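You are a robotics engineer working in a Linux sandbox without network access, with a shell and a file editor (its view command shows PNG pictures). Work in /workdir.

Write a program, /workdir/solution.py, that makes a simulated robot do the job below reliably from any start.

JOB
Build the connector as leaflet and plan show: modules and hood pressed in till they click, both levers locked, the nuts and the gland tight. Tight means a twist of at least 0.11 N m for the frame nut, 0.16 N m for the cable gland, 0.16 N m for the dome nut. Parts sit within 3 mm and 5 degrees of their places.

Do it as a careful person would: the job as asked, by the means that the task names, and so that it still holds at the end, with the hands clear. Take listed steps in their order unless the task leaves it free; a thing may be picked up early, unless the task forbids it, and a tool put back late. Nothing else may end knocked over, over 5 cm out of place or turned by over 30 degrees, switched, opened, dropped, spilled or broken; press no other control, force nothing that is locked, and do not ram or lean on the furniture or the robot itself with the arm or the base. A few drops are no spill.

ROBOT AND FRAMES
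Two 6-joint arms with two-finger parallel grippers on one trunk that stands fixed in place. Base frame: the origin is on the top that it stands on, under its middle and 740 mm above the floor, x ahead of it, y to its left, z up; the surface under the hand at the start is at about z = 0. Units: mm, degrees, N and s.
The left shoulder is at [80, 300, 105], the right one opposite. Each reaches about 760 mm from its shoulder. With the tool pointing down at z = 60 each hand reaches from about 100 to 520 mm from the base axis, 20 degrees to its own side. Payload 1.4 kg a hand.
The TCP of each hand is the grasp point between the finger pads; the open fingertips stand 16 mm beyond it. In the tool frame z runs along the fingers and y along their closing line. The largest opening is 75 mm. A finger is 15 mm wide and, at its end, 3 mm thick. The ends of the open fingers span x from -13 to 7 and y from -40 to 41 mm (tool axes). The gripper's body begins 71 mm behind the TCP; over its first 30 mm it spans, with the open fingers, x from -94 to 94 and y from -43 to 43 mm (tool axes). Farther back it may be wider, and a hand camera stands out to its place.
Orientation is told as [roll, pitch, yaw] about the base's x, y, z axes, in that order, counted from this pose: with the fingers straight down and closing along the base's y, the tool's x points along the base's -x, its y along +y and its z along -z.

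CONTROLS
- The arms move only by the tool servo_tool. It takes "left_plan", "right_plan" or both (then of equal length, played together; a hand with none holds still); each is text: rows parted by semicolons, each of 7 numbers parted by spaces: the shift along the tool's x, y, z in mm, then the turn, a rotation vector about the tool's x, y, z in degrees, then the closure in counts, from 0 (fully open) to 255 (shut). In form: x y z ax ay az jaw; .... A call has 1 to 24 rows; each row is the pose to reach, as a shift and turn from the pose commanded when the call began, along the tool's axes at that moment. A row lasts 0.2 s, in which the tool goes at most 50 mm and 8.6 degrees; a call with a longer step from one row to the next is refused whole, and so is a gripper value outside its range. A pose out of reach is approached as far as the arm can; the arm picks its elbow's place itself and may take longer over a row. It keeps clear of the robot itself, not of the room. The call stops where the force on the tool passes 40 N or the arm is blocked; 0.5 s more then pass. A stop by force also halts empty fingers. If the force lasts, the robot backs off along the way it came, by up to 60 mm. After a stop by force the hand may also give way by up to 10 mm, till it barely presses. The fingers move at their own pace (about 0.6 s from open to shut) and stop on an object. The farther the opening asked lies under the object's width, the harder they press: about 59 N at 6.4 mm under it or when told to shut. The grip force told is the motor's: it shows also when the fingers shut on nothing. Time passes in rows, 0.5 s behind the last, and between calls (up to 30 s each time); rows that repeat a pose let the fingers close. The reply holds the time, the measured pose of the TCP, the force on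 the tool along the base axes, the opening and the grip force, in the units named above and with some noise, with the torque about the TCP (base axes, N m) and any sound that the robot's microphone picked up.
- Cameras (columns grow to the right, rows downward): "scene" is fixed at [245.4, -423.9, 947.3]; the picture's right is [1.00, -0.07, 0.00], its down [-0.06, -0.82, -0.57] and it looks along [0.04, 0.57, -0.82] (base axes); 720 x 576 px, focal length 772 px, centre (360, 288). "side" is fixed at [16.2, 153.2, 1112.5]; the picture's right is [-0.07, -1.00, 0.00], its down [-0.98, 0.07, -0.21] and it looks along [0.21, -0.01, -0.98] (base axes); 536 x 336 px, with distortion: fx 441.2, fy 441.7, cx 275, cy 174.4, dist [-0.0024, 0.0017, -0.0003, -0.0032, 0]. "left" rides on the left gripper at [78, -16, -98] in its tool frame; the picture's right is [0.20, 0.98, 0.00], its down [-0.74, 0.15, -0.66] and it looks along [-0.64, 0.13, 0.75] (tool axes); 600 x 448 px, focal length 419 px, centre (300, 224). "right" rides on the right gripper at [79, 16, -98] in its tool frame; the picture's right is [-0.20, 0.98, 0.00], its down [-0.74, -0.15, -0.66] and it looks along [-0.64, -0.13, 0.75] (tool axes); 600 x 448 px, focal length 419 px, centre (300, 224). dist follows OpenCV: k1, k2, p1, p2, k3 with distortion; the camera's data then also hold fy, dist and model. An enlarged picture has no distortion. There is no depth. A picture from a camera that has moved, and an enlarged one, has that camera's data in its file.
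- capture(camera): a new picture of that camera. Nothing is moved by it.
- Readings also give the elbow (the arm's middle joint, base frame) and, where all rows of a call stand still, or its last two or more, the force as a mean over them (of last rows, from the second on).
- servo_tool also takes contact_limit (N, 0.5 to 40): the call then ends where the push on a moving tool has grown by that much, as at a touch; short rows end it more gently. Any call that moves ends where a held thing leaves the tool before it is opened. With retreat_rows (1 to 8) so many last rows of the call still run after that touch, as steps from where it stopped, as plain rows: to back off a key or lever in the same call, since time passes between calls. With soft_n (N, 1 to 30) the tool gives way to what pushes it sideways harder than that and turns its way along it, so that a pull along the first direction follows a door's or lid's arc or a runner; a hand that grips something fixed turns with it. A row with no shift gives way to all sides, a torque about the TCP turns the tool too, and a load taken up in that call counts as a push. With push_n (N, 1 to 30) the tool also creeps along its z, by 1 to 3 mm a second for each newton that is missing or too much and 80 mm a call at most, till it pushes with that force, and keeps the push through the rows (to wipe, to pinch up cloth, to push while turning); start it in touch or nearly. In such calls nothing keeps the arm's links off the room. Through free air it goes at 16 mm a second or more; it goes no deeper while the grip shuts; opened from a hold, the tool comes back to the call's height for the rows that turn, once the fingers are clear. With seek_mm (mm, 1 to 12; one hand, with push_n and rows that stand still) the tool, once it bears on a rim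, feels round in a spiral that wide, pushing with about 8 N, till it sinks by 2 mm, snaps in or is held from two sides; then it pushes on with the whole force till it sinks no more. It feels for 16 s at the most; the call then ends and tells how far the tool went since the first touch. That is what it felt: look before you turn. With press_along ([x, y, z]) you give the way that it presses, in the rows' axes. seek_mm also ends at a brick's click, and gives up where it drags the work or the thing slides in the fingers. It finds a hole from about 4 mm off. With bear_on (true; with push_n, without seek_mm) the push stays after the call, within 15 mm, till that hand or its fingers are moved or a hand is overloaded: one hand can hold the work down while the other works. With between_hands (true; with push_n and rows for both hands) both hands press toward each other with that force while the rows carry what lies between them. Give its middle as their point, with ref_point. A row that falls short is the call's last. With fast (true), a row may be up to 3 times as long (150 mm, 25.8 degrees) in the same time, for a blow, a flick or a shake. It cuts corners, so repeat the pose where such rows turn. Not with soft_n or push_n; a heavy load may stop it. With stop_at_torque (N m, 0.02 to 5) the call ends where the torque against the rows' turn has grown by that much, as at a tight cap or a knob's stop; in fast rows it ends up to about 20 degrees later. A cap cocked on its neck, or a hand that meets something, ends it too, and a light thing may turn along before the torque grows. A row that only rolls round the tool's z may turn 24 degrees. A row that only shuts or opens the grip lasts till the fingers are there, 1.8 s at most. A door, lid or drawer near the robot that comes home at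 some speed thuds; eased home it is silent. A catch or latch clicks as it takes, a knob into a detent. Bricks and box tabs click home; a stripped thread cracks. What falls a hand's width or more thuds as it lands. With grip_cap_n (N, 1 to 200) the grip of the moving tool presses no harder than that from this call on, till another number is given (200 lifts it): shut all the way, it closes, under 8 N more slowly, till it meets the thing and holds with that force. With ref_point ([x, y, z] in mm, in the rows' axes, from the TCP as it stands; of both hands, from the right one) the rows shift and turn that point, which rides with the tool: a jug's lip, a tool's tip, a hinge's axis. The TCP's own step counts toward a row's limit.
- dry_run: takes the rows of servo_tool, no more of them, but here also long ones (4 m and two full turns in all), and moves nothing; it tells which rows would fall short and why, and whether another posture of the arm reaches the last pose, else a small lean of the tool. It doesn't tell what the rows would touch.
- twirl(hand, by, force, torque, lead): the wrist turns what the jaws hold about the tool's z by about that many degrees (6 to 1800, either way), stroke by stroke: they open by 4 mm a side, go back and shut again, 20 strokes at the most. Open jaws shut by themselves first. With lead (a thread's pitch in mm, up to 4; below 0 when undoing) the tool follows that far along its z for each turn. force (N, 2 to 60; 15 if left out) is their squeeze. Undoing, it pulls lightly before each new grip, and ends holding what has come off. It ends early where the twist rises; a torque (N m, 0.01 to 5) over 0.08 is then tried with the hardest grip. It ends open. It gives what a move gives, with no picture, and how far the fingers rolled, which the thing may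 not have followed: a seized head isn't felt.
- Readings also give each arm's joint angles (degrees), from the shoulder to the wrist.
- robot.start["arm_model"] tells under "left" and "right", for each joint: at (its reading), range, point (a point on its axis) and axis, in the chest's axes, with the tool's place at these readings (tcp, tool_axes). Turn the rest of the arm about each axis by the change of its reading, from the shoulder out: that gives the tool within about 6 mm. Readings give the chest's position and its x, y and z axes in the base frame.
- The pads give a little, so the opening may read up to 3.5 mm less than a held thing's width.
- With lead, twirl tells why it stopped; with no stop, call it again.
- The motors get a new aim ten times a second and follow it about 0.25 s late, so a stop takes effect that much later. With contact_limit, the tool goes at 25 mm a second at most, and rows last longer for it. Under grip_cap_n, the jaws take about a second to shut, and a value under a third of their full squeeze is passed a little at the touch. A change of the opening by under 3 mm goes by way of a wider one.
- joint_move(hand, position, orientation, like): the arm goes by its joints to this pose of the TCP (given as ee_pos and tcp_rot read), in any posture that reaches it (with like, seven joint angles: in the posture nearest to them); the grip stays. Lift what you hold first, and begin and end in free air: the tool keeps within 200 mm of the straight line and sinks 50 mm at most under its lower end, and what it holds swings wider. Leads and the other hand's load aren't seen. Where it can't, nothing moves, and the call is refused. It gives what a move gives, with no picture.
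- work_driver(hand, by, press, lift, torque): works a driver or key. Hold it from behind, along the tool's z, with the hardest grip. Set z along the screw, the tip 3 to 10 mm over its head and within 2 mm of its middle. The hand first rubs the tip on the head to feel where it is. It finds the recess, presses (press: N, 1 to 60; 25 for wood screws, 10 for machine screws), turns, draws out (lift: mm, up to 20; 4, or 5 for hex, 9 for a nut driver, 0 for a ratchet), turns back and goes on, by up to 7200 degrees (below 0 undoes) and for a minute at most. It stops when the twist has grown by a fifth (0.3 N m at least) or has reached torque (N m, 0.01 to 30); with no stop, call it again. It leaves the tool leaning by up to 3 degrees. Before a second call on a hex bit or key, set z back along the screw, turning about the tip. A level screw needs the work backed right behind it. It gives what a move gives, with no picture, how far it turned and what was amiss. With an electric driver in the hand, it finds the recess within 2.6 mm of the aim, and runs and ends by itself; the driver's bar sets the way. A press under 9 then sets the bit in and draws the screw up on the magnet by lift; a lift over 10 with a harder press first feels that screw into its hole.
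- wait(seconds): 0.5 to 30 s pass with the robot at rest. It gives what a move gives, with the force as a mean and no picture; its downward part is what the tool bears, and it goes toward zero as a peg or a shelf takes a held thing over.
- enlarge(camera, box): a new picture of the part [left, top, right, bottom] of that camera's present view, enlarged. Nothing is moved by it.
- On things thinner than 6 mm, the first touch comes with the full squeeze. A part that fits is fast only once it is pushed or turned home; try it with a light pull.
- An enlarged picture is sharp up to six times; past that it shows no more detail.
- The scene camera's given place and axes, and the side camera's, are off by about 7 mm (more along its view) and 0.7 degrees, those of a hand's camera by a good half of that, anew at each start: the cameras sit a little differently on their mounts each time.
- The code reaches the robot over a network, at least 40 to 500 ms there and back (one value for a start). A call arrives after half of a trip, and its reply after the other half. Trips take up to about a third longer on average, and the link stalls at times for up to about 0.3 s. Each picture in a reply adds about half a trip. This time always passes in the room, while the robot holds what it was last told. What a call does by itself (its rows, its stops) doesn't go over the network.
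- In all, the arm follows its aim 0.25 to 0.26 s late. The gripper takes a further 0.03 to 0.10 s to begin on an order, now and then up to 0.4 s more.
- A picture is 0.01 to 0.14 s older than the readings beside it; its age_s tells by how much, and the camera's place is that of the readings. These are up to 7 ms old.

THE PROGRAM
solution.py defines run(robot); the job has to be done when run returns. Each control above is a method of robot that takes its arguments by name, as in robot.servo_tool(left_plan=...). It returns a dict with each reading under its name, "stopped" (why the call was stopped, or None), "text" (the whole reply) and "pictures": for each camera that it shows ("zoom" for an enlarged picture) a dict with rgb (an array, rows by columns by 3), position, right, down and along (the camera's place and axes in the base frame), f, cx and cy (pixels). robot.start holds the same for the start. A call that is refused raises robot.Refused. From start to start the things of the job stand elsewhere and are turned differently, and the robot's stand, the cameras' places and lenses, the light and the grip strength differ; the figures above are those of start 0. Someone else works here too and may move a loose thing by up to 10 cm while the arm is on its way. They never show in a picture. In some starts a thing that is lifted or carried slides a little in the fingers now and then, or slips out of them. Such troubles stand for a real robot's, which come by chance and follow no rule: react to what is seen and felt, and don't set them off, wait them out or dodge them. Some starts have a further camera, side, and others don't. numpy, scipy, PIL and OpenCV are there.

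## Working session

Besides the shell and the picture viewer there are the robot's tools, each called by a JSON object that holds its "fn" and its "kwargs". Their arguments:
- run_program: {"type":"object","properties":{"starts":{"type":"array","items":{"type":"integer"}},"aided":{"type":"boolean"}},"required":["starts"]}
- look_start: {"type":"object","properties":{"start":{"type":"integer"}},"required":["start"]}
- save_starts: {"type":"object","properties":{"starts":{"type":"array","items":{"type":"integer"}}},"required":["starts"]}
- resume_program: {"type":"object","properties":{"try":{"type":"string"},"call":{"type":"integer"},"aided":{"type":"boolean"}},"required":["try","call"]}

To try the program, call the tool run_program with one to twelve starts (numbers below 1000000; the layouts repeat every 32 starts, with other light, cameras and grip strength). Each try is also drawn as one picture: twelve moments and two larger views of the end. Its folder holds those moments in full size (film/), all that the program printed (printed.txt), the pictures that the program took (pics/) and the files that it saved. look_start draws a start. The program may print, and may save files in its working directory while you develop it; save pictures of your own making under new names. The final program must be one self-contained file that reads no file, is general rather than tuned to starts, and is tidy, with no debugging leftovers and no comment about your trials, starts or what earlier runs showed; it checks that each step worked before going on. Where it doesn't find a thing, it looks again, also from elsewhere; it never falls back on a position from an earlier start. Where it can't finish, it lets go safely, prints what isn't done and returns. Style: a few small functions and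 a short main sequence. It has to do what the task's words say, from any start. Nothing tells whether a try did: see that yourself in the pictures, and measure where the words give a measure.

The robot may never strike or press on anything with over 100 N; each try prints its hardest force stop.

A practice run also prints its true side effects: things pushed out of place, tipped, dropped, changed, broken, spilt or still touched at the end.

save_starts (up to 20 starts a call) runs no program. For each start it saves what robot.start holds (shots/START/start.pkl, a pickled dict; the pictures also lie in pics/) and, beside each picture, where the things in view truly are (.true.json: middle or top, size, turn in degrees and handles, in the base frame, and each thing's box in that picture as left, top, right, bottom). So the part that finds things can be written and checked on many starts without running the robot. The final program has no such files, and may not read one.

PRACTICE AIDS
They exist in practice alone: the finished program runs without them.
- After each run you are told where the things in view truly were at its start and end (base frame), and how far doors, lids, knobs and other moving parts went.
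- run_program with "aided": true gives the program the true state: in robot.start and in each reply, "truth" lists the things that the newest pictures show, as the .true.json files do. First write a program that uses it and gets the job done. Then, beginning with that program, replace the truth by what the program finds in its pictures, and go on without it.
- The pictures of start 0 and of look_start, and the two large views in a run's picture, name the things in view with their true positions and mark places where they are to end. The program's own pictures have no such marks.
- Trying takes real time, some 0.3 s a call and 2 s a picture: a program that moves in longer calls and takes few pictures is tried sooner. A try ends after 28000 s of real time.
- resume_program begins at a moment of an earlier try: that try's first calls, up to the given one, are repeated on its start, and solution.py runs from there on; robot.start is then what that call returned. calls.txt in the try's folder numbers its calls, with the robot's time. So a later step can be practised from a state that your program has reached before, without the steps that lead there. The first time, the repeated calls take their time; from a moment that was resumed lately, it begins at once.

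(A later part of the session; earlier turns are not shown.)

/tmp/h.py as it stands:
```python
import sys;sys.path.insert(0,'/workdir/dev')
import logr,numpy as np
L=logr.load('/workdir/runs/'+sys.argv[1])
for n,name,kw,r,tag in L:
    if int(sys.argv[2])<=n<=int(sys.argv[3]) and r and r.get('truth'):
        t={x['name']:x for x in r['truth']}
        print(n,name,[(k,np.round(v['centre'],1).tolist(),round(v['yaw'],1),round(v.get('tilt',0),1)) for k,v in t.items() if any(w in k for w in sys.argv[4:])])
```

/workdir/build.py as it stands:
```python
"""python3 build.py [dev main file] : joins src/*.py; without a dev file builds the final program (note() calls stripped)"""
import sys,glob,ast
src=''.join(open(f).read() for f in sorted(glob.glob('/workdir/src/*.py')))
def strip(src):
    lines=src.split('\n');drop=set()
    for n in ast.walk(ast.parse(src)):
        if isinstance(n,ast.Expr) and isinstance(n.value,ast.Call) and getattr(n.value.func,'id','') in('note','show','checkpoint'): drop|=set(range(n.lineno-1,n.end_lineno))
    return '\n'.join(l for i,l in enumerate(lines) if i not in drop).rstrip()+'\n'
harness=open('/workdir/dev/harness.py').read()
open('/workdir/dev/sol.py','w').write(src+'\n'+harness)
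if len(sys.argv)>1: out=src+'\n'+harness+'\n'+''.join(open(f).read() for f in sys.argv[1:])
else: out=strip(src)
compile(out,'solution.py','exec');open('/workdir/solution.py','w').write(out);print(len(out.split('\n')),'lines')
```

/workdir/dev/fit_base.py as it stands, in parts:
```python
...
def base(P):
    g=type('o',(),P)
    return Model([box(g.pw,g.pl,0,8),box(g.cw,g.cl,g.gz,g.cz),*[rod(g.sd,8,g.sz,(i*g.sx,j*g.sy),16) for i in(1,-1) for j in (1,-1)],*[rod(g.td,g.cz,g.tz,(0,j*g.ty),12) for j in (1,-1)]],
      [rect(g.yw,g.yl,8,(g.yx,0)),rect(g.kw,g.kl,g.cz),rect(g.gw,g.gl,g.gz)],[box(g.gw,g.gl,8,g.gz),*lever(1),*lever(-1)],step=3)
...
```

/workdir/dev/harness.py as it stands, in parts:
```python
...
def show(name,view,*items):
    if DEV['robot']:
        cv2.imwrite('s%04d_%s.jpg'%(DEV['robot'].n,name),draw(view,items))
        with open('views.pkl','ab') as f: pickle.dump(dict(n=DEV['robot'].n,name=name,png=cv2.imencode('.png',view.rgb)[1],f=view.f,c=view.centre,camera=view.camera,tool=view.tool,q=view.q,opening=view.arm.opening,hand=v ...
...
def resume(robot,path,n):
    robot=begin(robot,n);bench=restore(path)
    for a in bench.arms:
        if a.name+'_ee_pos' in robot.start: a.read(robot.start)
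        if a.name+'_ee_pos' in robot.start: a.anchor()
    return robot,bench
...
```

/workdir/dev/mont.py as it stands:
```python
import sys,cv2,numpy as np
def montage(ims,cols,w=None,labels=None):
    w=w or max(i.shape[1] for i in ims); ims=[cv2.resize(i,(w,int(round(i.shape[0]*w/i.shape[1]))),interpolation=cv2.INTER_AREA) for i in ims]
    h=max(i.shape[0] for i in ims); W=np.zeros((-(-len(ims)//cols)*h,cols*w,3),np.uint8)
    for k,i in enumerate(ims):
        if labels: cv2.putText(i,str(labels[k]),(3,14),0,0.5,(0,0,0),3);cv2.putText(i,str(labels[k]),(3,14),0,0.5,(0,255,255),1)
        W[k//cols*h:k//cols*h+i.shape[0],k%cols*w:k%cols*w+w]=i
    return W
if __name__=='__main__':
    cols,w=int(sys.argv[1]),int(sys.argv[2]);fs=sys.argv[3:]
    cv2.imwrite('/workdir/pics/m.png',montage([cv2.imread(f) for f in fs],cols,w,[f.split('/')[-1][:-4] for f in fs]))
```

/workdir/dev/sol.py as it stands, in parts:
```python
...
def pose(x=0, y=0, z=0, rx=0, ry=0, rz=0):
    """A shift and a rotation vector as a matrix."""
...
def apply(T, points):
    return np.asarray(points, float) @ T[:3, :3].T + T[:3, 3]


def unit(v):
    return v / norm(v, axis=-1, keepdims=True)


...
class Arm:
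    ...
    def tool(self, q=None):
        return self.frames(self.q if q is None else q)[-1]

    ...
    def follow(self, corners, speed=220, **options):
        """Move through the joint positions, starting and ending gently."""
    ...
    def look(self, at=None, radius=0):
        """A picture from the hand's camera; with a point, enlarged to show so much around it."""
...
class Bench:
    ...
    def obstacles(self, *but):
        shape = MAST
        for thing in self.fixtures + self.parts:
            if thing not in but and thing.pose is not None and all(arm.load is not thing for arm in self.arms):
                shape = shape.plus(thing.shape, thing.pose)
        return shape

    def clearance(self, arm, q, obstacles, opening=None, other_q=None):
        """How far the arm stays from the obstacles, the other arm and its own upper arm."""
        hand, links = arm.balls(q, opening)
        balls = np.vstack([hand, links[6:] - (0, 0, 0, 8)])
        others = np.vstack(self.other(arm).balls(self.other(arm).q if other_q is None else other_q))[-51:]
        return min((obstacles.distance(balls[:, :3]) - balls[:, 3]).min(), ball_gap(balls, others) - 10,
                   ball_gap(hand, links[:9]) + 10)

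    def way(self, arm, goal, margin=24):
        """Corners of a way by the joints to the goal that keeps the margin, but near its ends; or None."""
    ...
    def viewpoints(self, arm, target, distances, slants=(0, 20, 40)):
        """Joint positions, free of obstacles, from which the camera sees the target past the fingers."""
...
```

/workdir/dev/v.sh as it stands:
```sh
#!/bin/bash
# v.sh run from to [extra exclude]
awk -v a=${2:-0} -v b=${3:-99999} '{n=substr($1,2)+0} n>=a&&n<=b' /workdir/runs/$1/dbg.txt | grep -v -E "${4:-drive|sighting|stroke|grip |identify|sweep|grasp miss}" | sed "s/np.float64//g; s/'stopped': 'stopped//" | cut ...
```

```bash
cd /workdir && dev/v.sh 051_start170 740 860 "drive|sighting|stroke|grip |sweep|end |permits" | cut -c1-130; python3 /tmp/h.py 051_start170 745 781 hood | cut -c1-80; dev/v.sh 051_start176 658 720 "drive|sighting|stroke|grip |sweep|end " | cut -c1-130
```

```text
#742 load hood 0.44 [0.23 -2.71 0.33 -0.40 -0.73 -0.15] 50.80
#742 work 0.60 [-0.58 0.44 -0.57 0.01 -0.03 0.16]
#744 load hood 0.43 [0.12 -0.05 -0.01 0.02 -0.07 0.04] 50.80
#744 work 0.52 [-0.41 0.16 -0.22 -0.00 -0.00 0.00]
#753 lower 18.50 20.19 [1.32 -0.23 20.2 0.21 -0.38 0.37] [0.50 -0.40 -2.10]
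#754 lower 12.00 18.65 [2.36 0.06 18.6 0.02 -1.14 0.01] [0.90 1.10 3.80]
#758 lower 18.50 19.91 [0.68 0.18 19.9 -0.09 -0.10 -0.02] [1.40 -0.60 -2.30]
#759 lower 12.00 18.55 [0.85 0.22 18.5 -0.18 -0.86 0.02] [0.80 0.20 3.80]
#764 lower 18.50 19.67 [-0.11 -0.38 19.7 0.01 -0.10 -0.02] [0.90 0.70 -1.60]
#765 lower 12.00 18.88 [-0.17 -0.18 18.9 0.01 -0.29 -0.06] [3.00 1.90 5.50]
#771 lower 18.50 20.10 [1.24 0.43 20.1 0.11 0.10 -0.08] [0.20 0.00 -1.50]
#772 lower 12.00 18.58 [1.49 0.92 18.6 -0.07 -1.34 0.07] [0.60 -2.40 4.50]
#778 lower 18.50 18.85 [0.00 0.49 18.9 0.11 -0.09 0.18] [0.90 -0.40 -0.80]
#779 lower 12.00 18.56 [0.11 0.32 18.6 0.01 -0.10 0.18] [2.30 0.10 5.60]
#783 load hood 0.45 [-0.12 -0.18 -0.03 -0.26 0.12 0.02] 50.80
#783 work 0.60 [-0.93 0.18 -0.41 0.01 -0.01 0.16]
#785 load hood 0.44 [0.03 0.01 -0.01 0.01 0.03 0.03] 50.80
#785 work 0 [0.00 0.00 0.00 0.00 0.00 0.00]
#785 TROUBLE the work cannot be made out
#796 move hood True hood left (50.2, 60.2) 18.69 18.00 [284.6 284.7 59.5]
#799 part hood 0.63 [-1.99 1.93 -1.74 -0.27 -0.63 0.13]
#805 grasp miss [0.25 0.26 0.11 -0.10 -0.08 0.15] [0.40 1.00 0.50]
#806 gripped 50.80 50.20 [0.10 0.55 0.90 -0.30 -0.18 0.14] [0.50 -0.50 0.20]
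#811 load hood 0.44 [0.21 -2.17 0.79 0.27 -0.48 0.20] 50.80
#811 work 0.63 [-1.78 1.64 0.21 -0.01 -0.01 -0.00]
#819 lower 18.50 18.39 [0.59 0.14 18.4 -0.12 -0.15 -0.09] [0.70 0.20 -2.00]
#820 lower 12.00 11.51 [-0.87 -0.09 11.5 -0.12 -0.06 -0.12] [0.40 -0.30 -2.40]
#821 lower 5.50 5.69 [-0.14 -0.72 5.69 -0.02 -0.15 0.21] [0.00 -0.60 -1.10]
#822 lower -1.00 -0.39 [-0.47 -0.90 -0.39 -0.12 0.04 0.05] [2.80 -1.20 -1.20]
#825 work 0.84 [-2.21 0.37 -0.13 -0.00 0.00 0.04]
#825 seated hood 0.57 [-0.15 0.03 -0.25 -0.26 -0.20 -0.06] 0.42
#828 work 0.50 [0.00 1.21 0.37 0.00 -0.00 0.00]
#828 seated hood 0.29 [-0.51 -0.07 -0.33 0.59 0.59 -0.54] 0.23
#832 pressed [-5.62 -0.02 1.32 0.21 -0.31 -0.16] [1.80 -1.90 16.9] snap
#834 CHECKPOINT 12 clock 1327.70 cpu 118.25
#837 work 0.63 [-1.75 2.04 -0.30 -0.02 -0.04 -0.01]
#851 lifted 56 [-5.90 1.00 -10.3] click
#857 work 0.46 [-1.18 4.48 0.01 0.05 -0.06 0.49]
#857 lever 1 [0.17 0.13 0.17 0.10 0.10 0.15 0.14 0.17 0.15 0.14 0.14 0.14 0.27 0.32 0.52]
#857 CHECKPOINT 13 clock 1360.30 cpu 120.20
745 servo_tool [('connector hood', [285.0, 289.0, 142.0], -90.0, 1)]
746 servo_tool [('connector hood', [284.0, 290.0, 143.0], -90.0, 0)]
747 servo_tool [('connector hood', [284.0, 290.0, 132.0], -90.0, 0)]
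748 servo_tool [('connector hood', [284.0, 289.0, 116.0], -90.0, 1)]
749 servo_tool [('connector hood', [283.0, 289.0, 116.0], -90.0, 0)]
750 servo_tool [('connector hood', [282.0, 289.0, 116.0], -90.0, 0)]
751 servo_tool [('connector hood', [283.0, 290.0, 115.0], -90.0, 0)]
752 servo_tool [('connector hood', [283.0, 290.0, 115.0], -90.0, 0)]
753 servo_tool [('connector hood', [284.0, 290.0, 111.0], -89.0, 0)]
754 servo_tool [('connector hood', [284.0, 290.0, 109.0], -90.0, 1)]
755 servo_tool [('connector hood', [285.0, 290.0, 110.0], -90.0, 0)]
756 servo_tool [('connector hood', [283.0, 290.0, 112.0], -90.0, 1)]
757 servo_tool [('connector hood', [284.0, 289.0, 115.0], -90.0, 0)]
758 servo_tool [('connector hood', [285.0, 289.0, 110.0], -90.0, 0)]
759 servo_tool [('connector hood', [284.0, 289.0, 109.0], -90.0, 1)]
760 servo_tool [('connector hood', [282.0, 291.0, 109.0], -90.0, 0)]
761 servo_tool [('connector hood', [283.0, 290.0, 114.0], -90.0, 1)]
762 servo_tool [('connector hood', [282.0, 290.0, 116.0], -90.0, 0)]
763 servo_tool [('connector hood', [281.0, 290.0, 115.0], -90.0, 0)]
764 servo_tool [('connector hood', [281.0, 290.0, 110.0], -90.0, 0)]
765 servo_tool [('connector hood', [281.0, 290.0, 110.0], -90.0, 0)]
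766 servo_tool [('connector hood', [282.0, 290.0, 109.0], -90.0, 1)]
767 servo_tool [('connector hood', [288.0, 289.0, 113.0], -90.0, 0)]
768 servo_tool [('connector hood', [287.0, 290.0, 115.0], -90.0, 0)]
769 servo_tool [('connector hood', [285.0, 290.0, 116.0], -90.0, 0)]
770 servo_tool [('connector hood', [285.0, 290.0, 116.0], -90.0, 0)]
771 servo_tool [('connector hood', [287.0, 290.0, 111.0], -90.0, 0)]
772 servo_tool [('connector hood', [286.0, 290.0, 109.0], -90.0, 1)]
773 servo_tool [('connector hood', [281.0, 290.0, 110.0], -90.0, 0)]
774 servo_tool [('connector hood', [278.0, 290.0, 113.0], -90.0, 1)]
775 servo_tool [('connector hood', [279.0, 290.0, 115.0], -90.0, 1)]
776 servo_tool [('connector hood', [281.0, 289.0, 116.0], -90.0, 0)]
777 servo_tool [('connector hood', [281.0, 289.0, 116.0], -90.0, 0)]
778 servo_tool [('connector hood', [280.0, 289.0, 110.0], -90.0, 0)]
779 servo_tool [('connector hood', [280.0, 289.0, 109.0], -90.0, 0)]
780 servo_tool [('connector hood', [286.0, 290.0, 143.0], -90.0, 1)]
781 servo_tool [('connector hood', [283.0, 290.0, 151.0], -90.0, 2)]
#658 CHECKPOINT 10 clock 1236.40 cpu 108.45
#658 TROUBLE the power module cannot be got at
#661 identify ['power module'] [94.3 53.6 10.2] -> 1.06 power module 1.00 [92.9 52.5 -1.34]
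#662 permits 3 every row is in reach
#663 permits 3 every row is in reach
#663 move power module True power module left (30.6, 40.6) 27.90 27.00 [270.6 149.1 71.0]
#666 part power module 0.99 [1.75 -1.86 0.55 -0.06 -0.22 -0.95]
#673 grasp miss [-0.18 -0.09 0.50 -0.02 0.05 -0.35] [1.20 0.10 0.70]
#674 gripped 29.90 30.60 [0.03 -0.44 0.47 0.08 0.04 -0.35] [-0.10 0.60 -0.30]
#677 load power module 0.88 [-1.03 -0.57 -1.11 -0.21 -3.04 -0.44] 29.90
#677 work 0.51 [-0.72 -0.62 -0.34 0.01 -0.02 0.10]
#680 load power module 0.90 [-0.03 -0.03 -0.04 -0.04 -0.11 -0.12] 29.90
#680 work 0.47 [-0.12 -0.47 -1.29 0.03 -0.05 0.14]
#682 lower 33.00 33.35 [-0.85 -0.50 33.4 -0.32 0.34 0.03] [0.40 -0.50 0.50]
#683 lower 27.00 26.33 [0.47 0.75 26.3 -0.03 -0.37 0.16] [1.90 0.60 -0.30]
#684 lower 21.00 21.79 [0.41 -0.68 21.8 -0.14 0.25 0.23] [-1.00 1.20 -0.10]
#685 lower 15.00 17.00 [-0.76 0.27 17.0 0.04 0.16 -0.17] [2.40 0.90 3.40]
#686 lower 9.00 11.28 [-0.54 0.14 11.3 -0.15 0.45 0.04] [0.90 0.30 6.70]
#689 work 0.47 [-0.87 1.19 0.57 0.05 0.05 -0.43]
#689 seated power module 0.63 [0.28 -0.34 10.6 0.18 -0.17 0.08] 0.59
#693 work 0.49 [-0.43 -1.30 0.67 -0.04 -0.13 0.17]
#693 seated power module 0.96 [1.01 0.59 12.2 -0.49 0.71 -0.44] 0.97
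#697 pressed [-6.19 2.78 2.23 -0.45 -2.20 -0.36] [-1.00 -0.50 16.7] snap
#699 CHECKPOINT 11 clock 1307.00 cpu 123.14
#700 permits 3 every row is in reach
#701 permits 3 every row is in reach
#701 move hood True hood left (50.2, 60.2) 1.29 0.00 [270.7 191.6 59.5]
#704 part hood 0.72 [1.73 0.02 2.50 -0.07 -0.78 0.35]
#711 grasp miss [0.09 0.43 0.50 -0.02 0.07 0.03] [3.60 0.80 1.50]
#712 gripped 50.70 50.20 [0.43 0.71 0.77 -0.12 0.18 -0.08] [1.30 0.50 0.40]
#717 load hood 0.56 [-0.32 -0.47 -0.03 -0.18 0.24 -0.13] 50.80
#717 work 0.61 [-0.92 2.65 -0.03 0.01 -0.06 -0.07]
#719 load hood 0.57 [-0.18 0.84 0.50 0.10 -0.02 0.08] 50.80
#719 work 0.72 [-0.88 1.51 0.43 0.02 -0.00 -0.35]
```

```bash
cd /workdir && cat dev/res.py dev/m_res.py; sed -n 1,53p dev/harness.py; sed -n '755,762p' runs/051_start170/calls.txt | cut -c1-150
```

```text
"""python3 dev/res.py run step : build a solution that resumes that run at the checkpoint"""
import sys,glob,re,os
run=glob.glob('/workdir/runs/'+sys.argv[1]+'*')[0];k=sys.argv[2]
n=int(re.search(r'#(\d+) CHECKPOINT '+k,open(run+'/dbg.txt').read()).group(1));last=int(sys.argv[3]) if len(sys.argv)>3 else 99
open('/workdir/dev/m_res.py','w').write(f'''
def run(robot):
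    robot,bench=resume(robot,'{run}/ck_{k}.pkl',{n})
    try:
        todo=steps(bench)
        for k in range({int(k)},min({last},len(todo))):
            checkpoint('%02d'%k,bench);persist(bench,*todo[k][1:])
        print('built');withdraw(bench)
    except Exception: traceback.print_exc(file=sys.stdout)
    print('calls',robot.n,'clock',robot.clock,'cpu %.0f'%time.process_time())
''')
os.system('cd /workdir && python3 build.py dev/m_res.py');print(os.path.basename(run),n)

def run(robot):
    robot,bench=resume(robot,'/workdir/runs/041_start2/ck_12.pkl',741)
    try:
        todo=steps(bench)
        for k in range(12,min(14,len(todo))):
            checkpoint('%02d'%k,bench);persist(bench,*todo[k][1:])
        print('built');withdraw(bench)
    except Exception: traceback.print_exc(file=sys.stdout)
    print('calls',robot.n,'clock',robot.clock,'cpu %.0f'%time.process_time())
# ==== dev harness
import sys, pickle, time, io, os, traceback
sys.path.insert(0,'/workdir/dev')
from logr import Log
DEV={'out':None,'robot':None,'n':0}
def _fmt(a):
    if isinstance(a,(float,np.floating)): return '%.2f'%a
    if isinstance(a,np.ndarray): return '['+' '.join(('%.2f'%v if abs(v)<10 else '%.1f'%v) for v in a.ravel())+']'
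    return str(a)
def note(*a):
    print(('#%d '%DEV['robot'].n if DEV['robot'] else '')+' '.join(_fmt(x) for x in a),file=DEV['out'] or sys.stdout,flush=True)
def draw(view,items,k=1):
    im=cv2.resize(view.rgb[:,:,::-1],None,fx=k,fy=k,interpolation=cv2.INTER_CUBIC)
    for i,(shape,T) in enumerate(items):
        if T is None: continue
        for u in view.samples(view.edges(shape,T),T)[1]: cv2.circle(im,tuple(((u+.5)*k*16-8).astype(int).tolist()),10,((0,255,0),(255,0,255),(0,255,255))[i%3],-1,cv2.LINE_AA,4)
    return im
def show(name,view,*items):
    if DEV['robot']:
        cv2.imwrite('s%04d_%s.jpg'%(DEV['robot'].n,name),draw(view,items))
        with open('views.pkl','ab') as f: pickle.dump(dict(n=DEV['robot'].n,name=name,png=cv2.imencode('.png',view.rgb)[1],f=view.f,c=view.centre,camera=view.camera,tool=view.tool,q=view.q,opening=view.arm.opening,hand=view.arm.name,poses=[T for _,T in items]),f)
def saved_views(run):
    f=open(f'/workdir/runs/{run}/views.pkl','rb')
    while True:
        try: d=pickle.load(f)
        except EOFError: return
        yield d
def as_view(d):
    v=View(dict(rgb=cv2.imdecode(d['png'],1),f=d['f'],cx=d['c'][0]+.5,cy=d['c'][1]+.5),d['camera']);v.tool=d['tool'];v.q=d['q'];v.arm=type('A',(),dict(opening=d['opening'],name=d['hand']))
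    v.free=~v.cover(finger_shape(round(d['opening'])),v.tool,3);return v
class _P(pickle.Pickler):
    def persistent_id(s,o):
        if o is DEV['robot']: return 'robot'
        if isinstance(o,dict) and 'pictures' in o: return 'none'
        if isinstance(o,(Shape,)) or type(o).__name__=='Kind':
            for k,v in globals().items():
                if v is o: return 'G'+k
            for k,v in KINDS.items():
                if v is o: return 'K'+k
        if isinstance(o,type) and o.__name__ in globals() and globals()[o.__name__] is o and o.__module__==Arm.__module__: return 'G'+o.__name__
class _U(pickle.Unpickler):
    def persistent_load(s,k): return DEV['robot'] if k=='robot' else None if k=='none' else KINDS[k[1:]] if k[0]=='K' else KINDS[k[1:].lower()+' module'].shape if k[1:] in('POWER','AIR','SIGNAL') else globals()[k[1:]]
def checkpoint(name,bench):
    if DEV['robot']:
        with open('ck_%s.pkl'%name,'wb') as f: _P(f).dump(bench)
        note('CHECKPOINT',name,'clock',DEV['robot'].clock,'cpu',time.process_time())
def restore(path):
    b=_U(open(path,"rb")).load();b.shunned=[];b.barred=getattr(b,"barred",[])
    return b
def begin(robot,n=0):
    robot=Log(robot);robot.n=n;DEV.update(out=open('dbg.txt','w'),robot=robot);return robot
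NAMES={'module frame':'frame','connector hood':'hood','cable gland':'gland','sealing bung':'bung'}
def start_no(): return int(os.getcwd().split('start')[-1].split('_')[0])
755 1233.0 s servo_tool
756 1234.0 s servo_tool
757 1234.9 s servo_tool
758 1235.8 s servo_tool
759 1236.8 s servo_tool
760 1237.7 s servo_tool
761 1238.6 s servo_tool
762 1239.5 s servo_tool
```

```bash
cd /workdir && grep -n "def resume" -A12 dev/harness.py; cat > dev/m_y.py <<'E'
def run(robot):
    robot,bench=resume(robot,'/workdir/runs/051_start170/ck_11.pkl',758)
    try:
        L,R=bench.arms;B=bench.base.pose
        hood=[p for p in bench.parts if p.name=='hood'][0];hood.pose=B@pose(z=77)
        print([ (t['name'],t['centre']) for t in robot.start.get('truth',[]) if 'hood' in t['name']])
        tgt=apply(B,(0,-70,78))
        for want in ((0,-0.9,0.42),(-0.5,-0.75,0.42),(-0.85,-0.45,0.3),(0.3,-0.8,0.5)):
            st=[q for q in bench.viewpoints(R,tgt,(200,260,330),(45,60,70)) if bench.clearance(R,q,bench.obstacles())>20]
            st.sort(key=lambda q:-unit((R.tool(q)@R.mount)[:3,3]-tgt)@want)
            for q in st[:6]:
                c=bench.way(R,q)
                if c and R.follow(c):
                    v=R.look(tgt,48);show('close',v);print(unit(v.eye-tgt).round(2),norm(v.eye-tgt));break
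    except Exception: traceback.print_exc(file=sys.stdout)
E
python3 build.py dev/m_y.py
```

```text
64:def resume(robot,path,n):
65-    robot=begin(robot,n);bench=restore(path)
66-    for a in bench.arms:
67-        if a.name+'_ee_pos' in robot.start: a.read(robot.start)
68-        if a.name+'_ee_pos' in robot.start: a.anchor()
69-    return robot,bench
70-def extras(r):
71-    d={k:(v[:110] if isinstance(v,str) else v) for k,v in r.items() if not any(k.startswith(x) for x in('left_','right_','chest','text','pictures','truth','left joints','right joints','stopped in','clock','arm_model','head')) and v is not None}
72-    w=DEV.get('watch')
73-    if w and 'truth' in r: d['T']=[(*map(int,t['centre']),*((t['now'],) if 'now' in t else (int(t['yaw']),t['tilt']))) for t in r['truth'] if any(n in t['name'] for n in w) and t['centre'][2]>30]
74-    return d
75-def offline(run,ck):
76-    R=type('R',(),dict(n=0,Refused=Exception));DEV['robot']=R;b=restore(f'/workdir/runs/{run}/ck_{ck}.pkl');DEV['robot']=None;return b
2078 lines
```

{"fn": "resume_program", "kwargs": {"try": "051_start170", "call": 759, "aided": true}}

```text
start 170: the program ran to its end; ended at 1264 s after 10 calls; force stops 0; side effects: conn hood is still touched; picture: runs/052_start170/film.png
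truly, at the start (base frame, mm): module frame middle [130.0, 450.0, 11.0], turned -36.0 degrees; sealing bung middle [443.0, -82.0, 20.0], turned 70.0 degrees; frame nut middle [375.0, 489.0, 13.0], turned -97.0 degrees; frame nut middle [389.0, 329.0, 13.0], turned 26.0 degrees; power module middle [488.0, 260.0, 18.0], turned -58.0 degrees; air module middle [386.0, 382.0, 18.0], turned 140.0 degrees; signal module middle [329.0, 6.0, 18.0], turned -125.0 degrees; signal module middle [208.0, 217.0, 18.0], turned -158.0 degrees; air module middle [382.0, 275.0, 18.0], turned -128.0 degrees; power module middle [437.0, 70.0, 18.0], turned 68.0 degrees; connector hood middle [314.0, 727.0, 33.0], turned 90.0 degrees; cable gland middle [102.0, -18.0, 16.0], turned 111.0 degrees; dome nut middle [402.0, 150.0, 11.0], turned 82.0 degrees; left locking lever middle [283.0, 379.0, 41.0], turned to 35.0 degrees (shut 0.0, open 35.0); right locking lever middle [283.0, 201.0, 41.0], turned to 35.0 degrees (shut 0.0, open 35.0); leaflet middle [540.0, 524.0, 133.0], turned -89.0 degrees
truly, at the end (base frame, mm): module frame middle [283.0, 290.0, 67.0], turned 90.0 degrees; sealing bung middle [443.0, -82.0, 20.0], turned 70.0 degrees; frame nut middle [283.0, 227.0, 83.0], turned -172.0 degrees; frame nut middle [283.0, 354.0, 83.0], turned -34.0 degrees; power module middle [283.0, 332.0, 78.0], turned 90.0 degrees; air module middle [283.0, 265.0, 78.0], turned 91.0 degrees; signal module middle [283.0, 281.0, 78.0], turned 90.0 degrees; signal module middle [283.0, 298.0, 78.0], turned 90.0 degrees; air module middle [283.0, 315.0, 78.0], turned -90.0 degrees; power module middle [283.0, 247.0, 78.0], turned -90.0 degrees; connector hood middle [285.0, 290.0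, 109.0], turned -90.0 degrees; cable gland middle [102.0, -18.0, 16.0], turned 111.0 degrees; dome nut middle [402.0, 150.0, 11.0], turned 82.0 degrees; left locking lever middle [283.0, 379.0, 41.0], turned to 35.0 degrees (shut 0.0, open 35.0); right locking lever middle [283.0, 201.0, 41.0], turned to 35.0 degrees (shut 0.0, open 35.0); module holder middle [263.0, 35.0, 9.0], turned -90.0 degrees
truly, parts that move: left locking lever turns from 0 (shut) to 35 (open) degrees: 35 at the start, 35 to 35 on the way, 35 at the end; right locking lever turns from 0 (shut) to 35 (open) degrees: 35 at the start, 35 to 35 on the way, 35 at the end
[('connector hood', [285.0, 290.0, 109.0])]
[ 0.   -0.87  0.5 ] 260.14490423888634
[-0.61 -0.61  0.5 ] 200.81113024681184
[-0.66 -0.67  0.34] 200.2629986648655
[-0.01 -0.86  0.5 ] 258.63948989894294
```

```bash
cd /workdir && ls runs | tail -20 && wc -l src/* && python3 dev/mont.py 2 760 runs/052_start170/*close.jpg
```

```text
048_start127
049_start105
049_start123
049_start126
049_start143
049_start159
049_start99
050_start160
050_start161
050_start164
050_start166
050_start167
050_start174
051_start162
051_start170
051_start171
051_start173
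051_start176
051_start177
052_start170
  171 src/a_geometry.py
  147 src/b_view.py
  137 src/c_shapes.py
  237 src/d_arm.py
  298 src/e_bench.py
  339 src/f_survey.py
  248 src/g_handle.py
  402 src/h_build.py
 1979 total
```

```bash
cd /workdir && cat src/h_build.py
```

```text
# ---------------------------------------------------------------- building in

def assembly(bench, but=None):
    """The base with the parts that are built in, in the base's frame."""
    shape = bench.base.shape
    for part in bench.parts:
        if part.seat is not None and part is not but:
            shape = shape.plus(part.shape, part.seat)
    return shape


def look_at_work(bench, view, but=None):
    """The base's pose as this view shows it, which makes up for what is left of the arm's errors."""
    work, home, small = assembly(bench, but), bench.base.pose, view.shrunk(2)
    slid = ranked(small.slide(work, pose(z=z) @ home, 10) for z in (0, -3, 3, -6, 6))
    T, share, _ = max((view.fit(work, T, leeway((3, 3, 2, 0.12, 0.12, 0.3)), (8, 6, 4, 3, 2, 2), home)
                       for T in [home] + [T for _, T in slid[:3]]), key=lambda fit: fit[1])
    note('work', share, gap(bench.base.pose, T))
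    show('work', view, (work, T))
    if share < 0.25:
        raise Trouble('the work cannot be made out')
    return T


def line_up(bench, arm, seat):
    """Look at the held part and at the work; give the part's pose at its seat."""
    part = arm.load
    view = arm.look(apply(bench.base.pose @ seat, part.kind.middle + (0, 0, 10)), max(75, part.kind.radius + 25))
    check_load(bench, view, pose(z=part.kind.release) @ bench.base.pose @ seat)
    return look_at_work(bench, view) @ seat


def line_up_hood(bench, arm, seat):
    """The hood hides the work, so it is held to either side while looking."""
    home, shifts = bench.base.pose @ seat, []
    above = pose(z=arm.load.kind.clear + 20) @ home @ inv(arm.load.in_hand)
    arm.settle(above, 3, 2)
    for side in SIDES:
        aside = pose(*70 * side * home[:3, 0]) @ above
        if spare(arm.joints(aside)) > 1 and bench.clearance(arm, arm.joints(aside), bench.obstacles()) > 8:
            arm.line(aside)
            shifts.append(gap(home, line_up(bench, arm, seat)))
    return home @ pose(*np.mean(shifts, 0)) if shifts else line_up(bench, arm, seat)


def lower(arm, home, start, guided=np.inf):
    """Lower the held part from start to its release height; tell whether it got there.

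    Where it catches below the height guided, the hand feels for the way in.
    """
    kind, T = arm.load.kind, home @ inv(arm.load.in_hand)

    def height():
        x, y, z = (inv(home) @ arm.tool() @ arm.load.in_hand)[:3, 3]
        return z if np.hypot(x, y) < 3 + kind.radius / 6 else np.inf

    arm.settle(pose(z=start) @ T, 0.5)
    for z in np.linspace(start, kind.release - 2, int((start - kind.release) / 7) + 2)[1:]:
        if height() > z:
            arm.line(pose(z=z) @ T, 40)
        note('lower', z, height(), gap(home, arm.tool() @ arm.load.in_hand), arm.force)
        if z + 4 < height() < guided:
            arm.anchor()
            arm.drive([arm.aim] * 3, push_n=6, seek_mm=4, press_along=(-arm.tool()[2, :3]).round(3).tolist())
            note('seek', height(), gap(home, arm.tool() @ arm.load.in_hand), arm.force)
            T = pose(z=-min(height(), z + 5)) @ arm.tool()
        if height() > z + 5:
            return False
    return True


def try_hood(bench, arm, seat):
    """The hood has little play on the frame; where it catches there, it is lifted and tried a little to either side."""
    home, hood = line_up_hood(bench, arm, seat), arm.load
    for above in (12, 0):
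        arm.settle(pose(z=hood.kind.clear + above) @ home @ inv(hood.in_hand), 2)
    return any(lower(arm, home @ pose(aside), 25, 12) for aside in (0, 1.3, -1.3, 2.6, -2.6))


def try_part(bench, arm, seat):
    part = arm.load
    arm.settle(pose(z=part.kind.clear + 2) @ line_up(bench, arm, seat) @ inv(part.in_hand), 1, 3)
    return lower(arm, line_up(bench, arm, seat), part.kind.clear)


def insert(bench, move):
    """Bring the held part to its seat and let it go there."""
    arm, part = move.arm, move.part
    seat = inv(bench.base.pose) @ pose(z=-part.kind.release) @ move.goal
    above = pose(z=part.kind.clear + 20) @ bench.base.pose @ seat
    bench.go(arm, arm.joints(above @ inv(part.in_hand)))
    bench.listen()
    for _ in range(3):
        if (try_hood if part.name == 'hood' else try_part)(bench, arm, seat):
            release(arm)
            part.seat, part.pose = seat, bench.base.pose @ seat
            return
        arm.line(above @ inv(part.in_hand))
    raise Trouble(f'the {part.name} does not go in')


def look_at_seated(bench, arm, part):
    """Measure a part that is built in; give the pose of its seat and how far above that it stands."""
    kind = part.kind
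    view = arm.look(apply(part.pose, kind.middle), max(75, kind.radius + 25))
    view.hiders = Shape().plus(part.shape, part.pose)
    base = look_at_work(bench, view, part)
    view.hiders, home = Shape().plus(assembly(bench, part), base), base @ part.seat
    guesses = [home @ pose(z=z, rz=yaw) for z in range(0, int(kind.release) + 6, 2)
               for yaw in (range(0, 60, 10) if kind.period == 60 else (0,))]
    score, T = best_match(view, kind, guesses, (1.2, 1.2, 3, 1.2, 1.2, 5), twins=False, doubt=0)
    tilted = [T @ pose(z=z) @ about(kind.middle, pose(rz=way)[:3, 0] * tilt)
              for tilt, way, z in product((12, 24), range(0, 360, 45), (1, 6))]
    rival, askew = locate(view, kind, tilted[0], tilted, 8, (4, 4, 4, 5, 5, 5), doubt=0)
    note('seated', part.name, score, gap(home, T), rival)
    show('seated', view, (part.shape, T))
    if score < max(0.28, rival / 1.5) or gap(home, T)[2] > kind.release + (0 if part.name in ('frame', 'bung') else 5):
        part.pose = askew if rival > score else T
        lose(part, 'is not in its place')
    if kind.period == 60:
        part.seat = part.seat @ pose(rz=gap(home, T)[5])
    return home, gap(home, T)[2]


def next_move(bench, part, seat, patient):
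    """The next move that brings a part toward its seat, and whether it is the last one."""
    kind = part.kind
    for _ in range(12):
        last = plan_move(bench, part, [pose(z=kind.release) @ bench.base.pose @ seat], kind.clear + 20 - kind.release)
        move = last
        if last is None or patient and slant(last.goal @ last.grasp) > 30:
            move = plan_hop(bench, part) or last or plan_room(bench, part)
        if move is None:
            break
        bench.call_up(move.arm)
        if all(bench.permits(move.arm, T @ move.grasp) for T in (move.part.pose, move.goal)):
            return move, move is last
    lose(part, 'cannot be got at')


def place(bench, name, seat):
    """Build a part of this name in, by way of the table where it cannot be done at once."""
    def merit(part):
        """A part that lies on the work comes first, then one that stands upright."""
        return 3 * (part.pose[2, 3] > 50) + part.pose[2, 2] - norm(part.pose[:3, 3] - bench.base.pose[:3, 3]) / 999

    for hops in range(10):
        search(bench)
        part = max((part for part in bench.parts if part.name == name and part.seat is None), key=merit)
        off = gap(bench.base.pose @ seat, part.pose)
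        if norm(off[:2]) < 4.5 and off[2] < part.kind.release + 3 and part.pose[2, 2] > 0.985:
            part.seat, part.pose = seat, bench.base.pose @ seat
            return part
        move, last = next_move(bench, part, seat, hops < 3)
        note('move', name, last, move.part.name, move.arm.name, move.jaws, slant(move.part.pose @ move.grasp), slant(move.goal @ move.grasp), move.goal[:3, 3])
        if not take(bench, move):
            continue
        if last:
            insert(bench, move)
            look_at_seated(bench, move.arm, part)
            return part
        set_down(bench, move)
    raise Trouble(f'the {name} could not be brought within reach')


def hover(bench, arm, T, width):
    """Go to a place behind the tool pose T, leaning where the arm cannot get straight above it."""
    obstacles = bench.obstacles()
    poses = [T @ about((0, 0, 8), pose(rz=way)[:3, 0] * lean) @ pose(z=-HOVER)
             for lean, way in product((0, 8, 16, 24, 32), range(0, 360, 45))]
    _, back = best_of((strain(arm, back), back) for back in poses if strain(arm, back) < np.inf
                      and bench.clearance(arm, arm.joints(back), obstacles, width, PARKED) > 6)
    if back is None:
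        raise Trouble(f'the {arm.name} arm cannot get above the work')
    bench.call_up(arm)
    if norm(gap(arm.tool(), back)[:3]) > 60 or np.abs(arm.joints(back) - arm.q).max() > 45:
        arm.set_jaws(width)
        bench.go(arm, arm.joints(back))
    else:
        arm.line(back)
        arm.set_jaws(width)
    return back


def press_home(bench, part):
    """Press on a part's top with both fingertips till it clicks; leaning fingers do so with their lower corners."""
    (width, step), obstacles = (29, 90) if part.name == 'hood' else (14, 180), bench.obstacles(part)
    tops = [part.pose @ pose(z=2 * part.kind.middle[2] + 2, rz=yaw) @ leaning(lean, 0) @ pose(5 * np.sign(lean))
            for yaw, lean in product(range(0, 360, step), (0, 9, -9, 18, -18, 27, -27, 36, -36))]
    cost, arm, top = best_of((effort(bench, arm, T, (width, width), 15, obstacles) + slant(T) / 10
                              + (arm is not bench.busy), arm, T) for arm, T in product(bench.able(), tops))
    if cost == np.inf:
        raise Trouble(f'the fingers cannot get on the {part.name}')
    for force in (18, 23, 28):
        if not bench.heard('snap'):
            back = hover(bench, arm, pose(z=10) @ top, width + 36)
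            T = look_at_seated(bench, arm, part)[0] @ inv(part.pose) @ top
            arm.set_jaws(width)
            arm.settle(pose(z=part.kind.release + 4) @ T, 0.8, 3)
            arm.press(pose(z=-2) @ T, force)
            arm.line(back)
    if not bench.heard('snap'):
        lose(part, 'does not click in')


# ---------------------------------------------------------------- screwing and locking

THREADS = {'frame nut': (0.8, 16, 22), 'gland': (1.5, 31.5, 19), 'dome nut': (1.5, 36, 14)}  # pitch, grip's width and height


def widest_arc(bench, part, width, height):
    """The arm that can make the longest clockwise stroke on a part, and the tool's poses in the part's frame."""
    obstacles, best = bench.obstacles(part), (-5, None, None)
    for lean, arm in product((0, 8, -8, 16, -16), bench.able()):
        arc, cost = [], abs(lean) / 2 + 3 * (arm is not bench.busy)
        for turn in range(0, -600, -8) if cost - 26 < best[0] else ():
            G = pose(z=height, rz=turn) @ leaning(lean)
            low, high = (arm.joints(pose(z=z) @ part.pose @ G, 0) for z in (0, part.kind.release))
            free = min(spare(low), spare(high)) > 2 and bench.clearance(arm, low, obstacles, width + 16, PARKED) > 1.5
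            arc = arc[-25:] + [(G, low[5])] if free else []
            if arc:
                best = best_of([best, (cost - len(arc) + abs(arc[0][1] + low[5]) / 200, arm, [G for G, _ in arc])])
    if best[1] is None:
        raise Trouble(f'there is no room to turn the {part.name}')
    return best[1:]


def nearest(arm, poses):
    return int(np.argmin([norm(gap(arm.tool(), T)[3:]) for T in poses]))


def stroke(arm, poses, width):
    """Take a new grip and turn along the poses; give how far it turned, and whether the twist stopped it for good."""
    arm.trace(poses[nearest(arm, poses)::-1])
    arm.settle(poses[0], 1, 2)
    arm.set_jaws(0)
    note('grip', arm.opening, gap(arm.tool(), poses[0]))
    at = short = 0
    while at < len(poses) - 3 and short < 2:
        before = arm.tool()
        free = arm.trace([pose(z=-1.5) @ T for T in poses[at + 1:]], stop_at_torque=0.28)
        note('stroke', norm(gap(before, arm.tool())[3:]), free)
        short = short + 1 if not free and norm(gap(before, arm.tool())[3:]) < 15 else 0
        at = len(poses) - 1 if free else nearest(arm, poses)
    arm.set_jaws(width + 16)
    return 8 * at, short == 2


def screw(bench, part):
    """Turn a part down its thread till the twist stops it at its seat."""
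    pitch, width, height = THREADS[part.name]
    arm, arc = widest_arc(bench, part, width, height)
    note('arc', arm.name, len(arc))
    tight = False
    for rounds in range(5):
        back = hover(bench, arm, part.pose @ arc[len(arc) // 2], width + 30)
        home, above = look_at_seated(bench, arm, part)
        if above < 1.8 and (tight or rounds > 1):  # pads that slip twist it harder than the stop does
            return
        home, turned = pose(*home[:3, 3] - part.pose[:3, 3]) @ part.pose, 0
        arm.set_jaws(width + 16)
        arm.line(home @ pose(z=max(above, 0)) @ arc[len(arc) // 2])
        while True:
            poses = [home @ pose(z=max(0, above - pitch * turned / 360)) @ G for G in arc]
            by, tight = stroke(arm, poses, width)
            turned += by + 1
            if tight or turned > 360 * (above / pitch + 1.5):
                break
        note('screwed', turned / 360, tight)
        arm.trace([poses[k] for k in np.linspace(nearest(arm, poses), len(arc) // 2, 14).round().astype(int)])
        arm.line(back)
    raise Trouble(f'the {part.name} does not screw down')


def look_at_lever(bench, side):
    """Measure, from beside it, how far the lever on that side is raised."""
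    for way in (-1, 1, -0.5):
        view = view_of(bench, apply(bench.base.pose, (0, 85 * side, 55)), (230, 290),
                       bench.base.pose[:3, :3] @ unit(np.array([way, 0.5 * side, 0.9])))
        if view is not None:
            base = look_at_work(bench, view)
            view.hiders = Shape().plus(BASE, base).plus(HOOD, base @ pose(z=58.5))
            fits = [(view.fit(LEVER, base @ lever_pose(side, raised), leeway([0.3] * 6), (3, 2, 2))[1], raised)
                    for raised in np.arange(0, 36, 2.5)]
            note('lever', side, np.array(fits)[:, 0])
            show('lever', view, (LEVER, base @ lever_pose(side, max(fits)[1])))
            if max(fits)[0] > max(0.25, 1.25 * np.median(fits, 0)[0]):
                bench.raised[side] = max(fits)[1]
                bench.base.shape = base_shape(bench.raised[1], bench.raised[-1])
                return
    raise Trouble('a lever cannot be made out')


def lift(bench, side):
    """Take a lever by its cheeks and lift it till it clicks."""
    def grip(raised):
        return pose(*apply(lever_pose(side, raised), (0, 99, 37)), rz=90 - 90 * side)

    obstacles, first = bench.obstacles(), bench.raised[side]
    low, high = (bench.base.pose @ grip(raised) for raised in (first, 38))
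    holds = [pose(rz=90 * way) @ leaning(lean * way) for lean, way in product(range(-6, 40, 3), SIDES)]
    cost, arm, G = best_of((effort(bench, arm, low @ G, (66, 73), 5, obstacles) + strain(arm, high @ G)
                            + (arm is not bench.busy), arm, G) for arm, G in product(bench.able(), holds))
    if cost == np.inf:
        raise Trouble('the fingers cannot get at a lever')
    bench.call_up(arm)
    arm.set_jaws(75)
    bench.go(arm, arm.joints(low @ G @ pose(z=-HOVER)))
    T = look_at_work(bench, arm.look()) @ grip(first) @ G
    arm.settle(T @ pose(z=-30), 1.5, 3)
    arm.settle(T, 1, 3)
    arm.set_jaws(0)
    arm.anchor()
    base = arm.tool() @ inv(grip(first) @ G)
    for raised in np.arange(first + 8, 85, 6):
        free = arm.follow([arm.joints(base @ grip(raised) @ G)], 40)
        if not free or bench.heard('click') or norm(arm.force) > 30 or arm.opening < 50:
            break
    note('lifted', raised, arm.force, arm.sounds)
    arm.anchor()
    arm.set_jaws(75)
    arm.back_off()


def lock(bench, side):
    for _ in range(3):
        bench.listen()
        lift(bench, side)
        look_at_lever(bench, side)
        if bench.raised[side] > (29 if bench.heard('click') else 34):
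            return
    raise Trouble('a lever does not lock')


# ---------------------------------------------------------------- the job

MODULES = ('power', 'air', 'signal', 'signal', 'air', 'power')  # in the plan's order
PARTS = ('frame', 'frame nut', 'frame nut', *(f'{sort} module' for sort in MODULES), 'hood', 'gland', 'bung', 'dome nut')


def fit_in(bench, name, seat):
    """Build a part in and make it fast, going on from where an earlier attempt stopped."""
    there = [part for part in bench.parts if part.seat is not None and norm(part.seat[:3, 3] - seat[:3, 3]) < 1]
    part = there[0] if there else place(bench, name, seat)
    if name in THREADS:
        screw(bench, part)
    elif name == 'hood' or 'module' in name:
        press_home(bench, part)


def steps(bench):
    """The leaflet's steps. The modules go in from the end at which the fingers' wide side passes no neighbour."""
    slots = list(zip('FEDCBA', MODULES, SLOTS))[::-bench.nearest().side]
    nuts = [(f'frame nut {k}', fit_in, 'frame nut', pose(0, side * STUD, 70)) for k, side in enumerate(SIDES, 1)]
    return [('frame', fit_in, 'frame', pose(z=56)), *nuts, *nuts,
            *[(f'module {letter}', fit_in, f'{sort} module', pose(0, y, 60, rz=90)) for letter, sort, y in slots],
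            ('hood', fit_in, 'hood', pose(z=58.5)), ('left lever', lock, 1), ('right lever', lock, -1),
            ('gland', fit_in, 'gland', pose(z=115.7)), ('bung', fit_in, 'bung', pose(z=125.7)),
            ('dome nut', fit_in, 'dome nut', pose(z=135.7))]


def persist(bench, action, *arguments):
    """Do a step, and after any trouble recover and try it again."""
    bench.shunned = []
    bench.listen()
    for left in reversed(range(7)):
        try:
            recover(bench)
            return action(bench, *arguments)
        except (Trouble, bench.robot.Refused) as trouble:
            print(f'Trouble: {trouble}')
            note('TROUBLE', trouble)
            bench.shunned.append((bench.busy, bench.busy.q))
            if not left or isinstance(trouble, Missing):
                raise


def withdraw(bench):
    """Let go of what is held and park both arms."""
    for action in (recover, *[lambda bench, arm=arm: bench.go(arm, PARKED) for arm in bench.arms]):
        try:
            action(bench)
        except (Trouble, bench.robot.Refused) as trouble:
            print(f'Trouble: {trouble}')


def run(robot):
    bench = Bench(robot)
    bench.parts = [Part(KINDS[name]) for name in PARTS]
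    todo = [('the whole job',)]
    try:
        survey(bench, calibrate(bench))
        todo = steps(bench)
        while todo:
            checkpoint('%02d' % (17 - len(todo)), bench)
            persist(bench, *todo[0][1:])
            todo.pop(0)
        print('The connector is built.')
    except (Trouble, robot.Refused) as trouble:
        print(f'Not done, as {trouble}: {", ".join(step[0] for step in todo)}.')
    finally:
        withdraw(bench)
```

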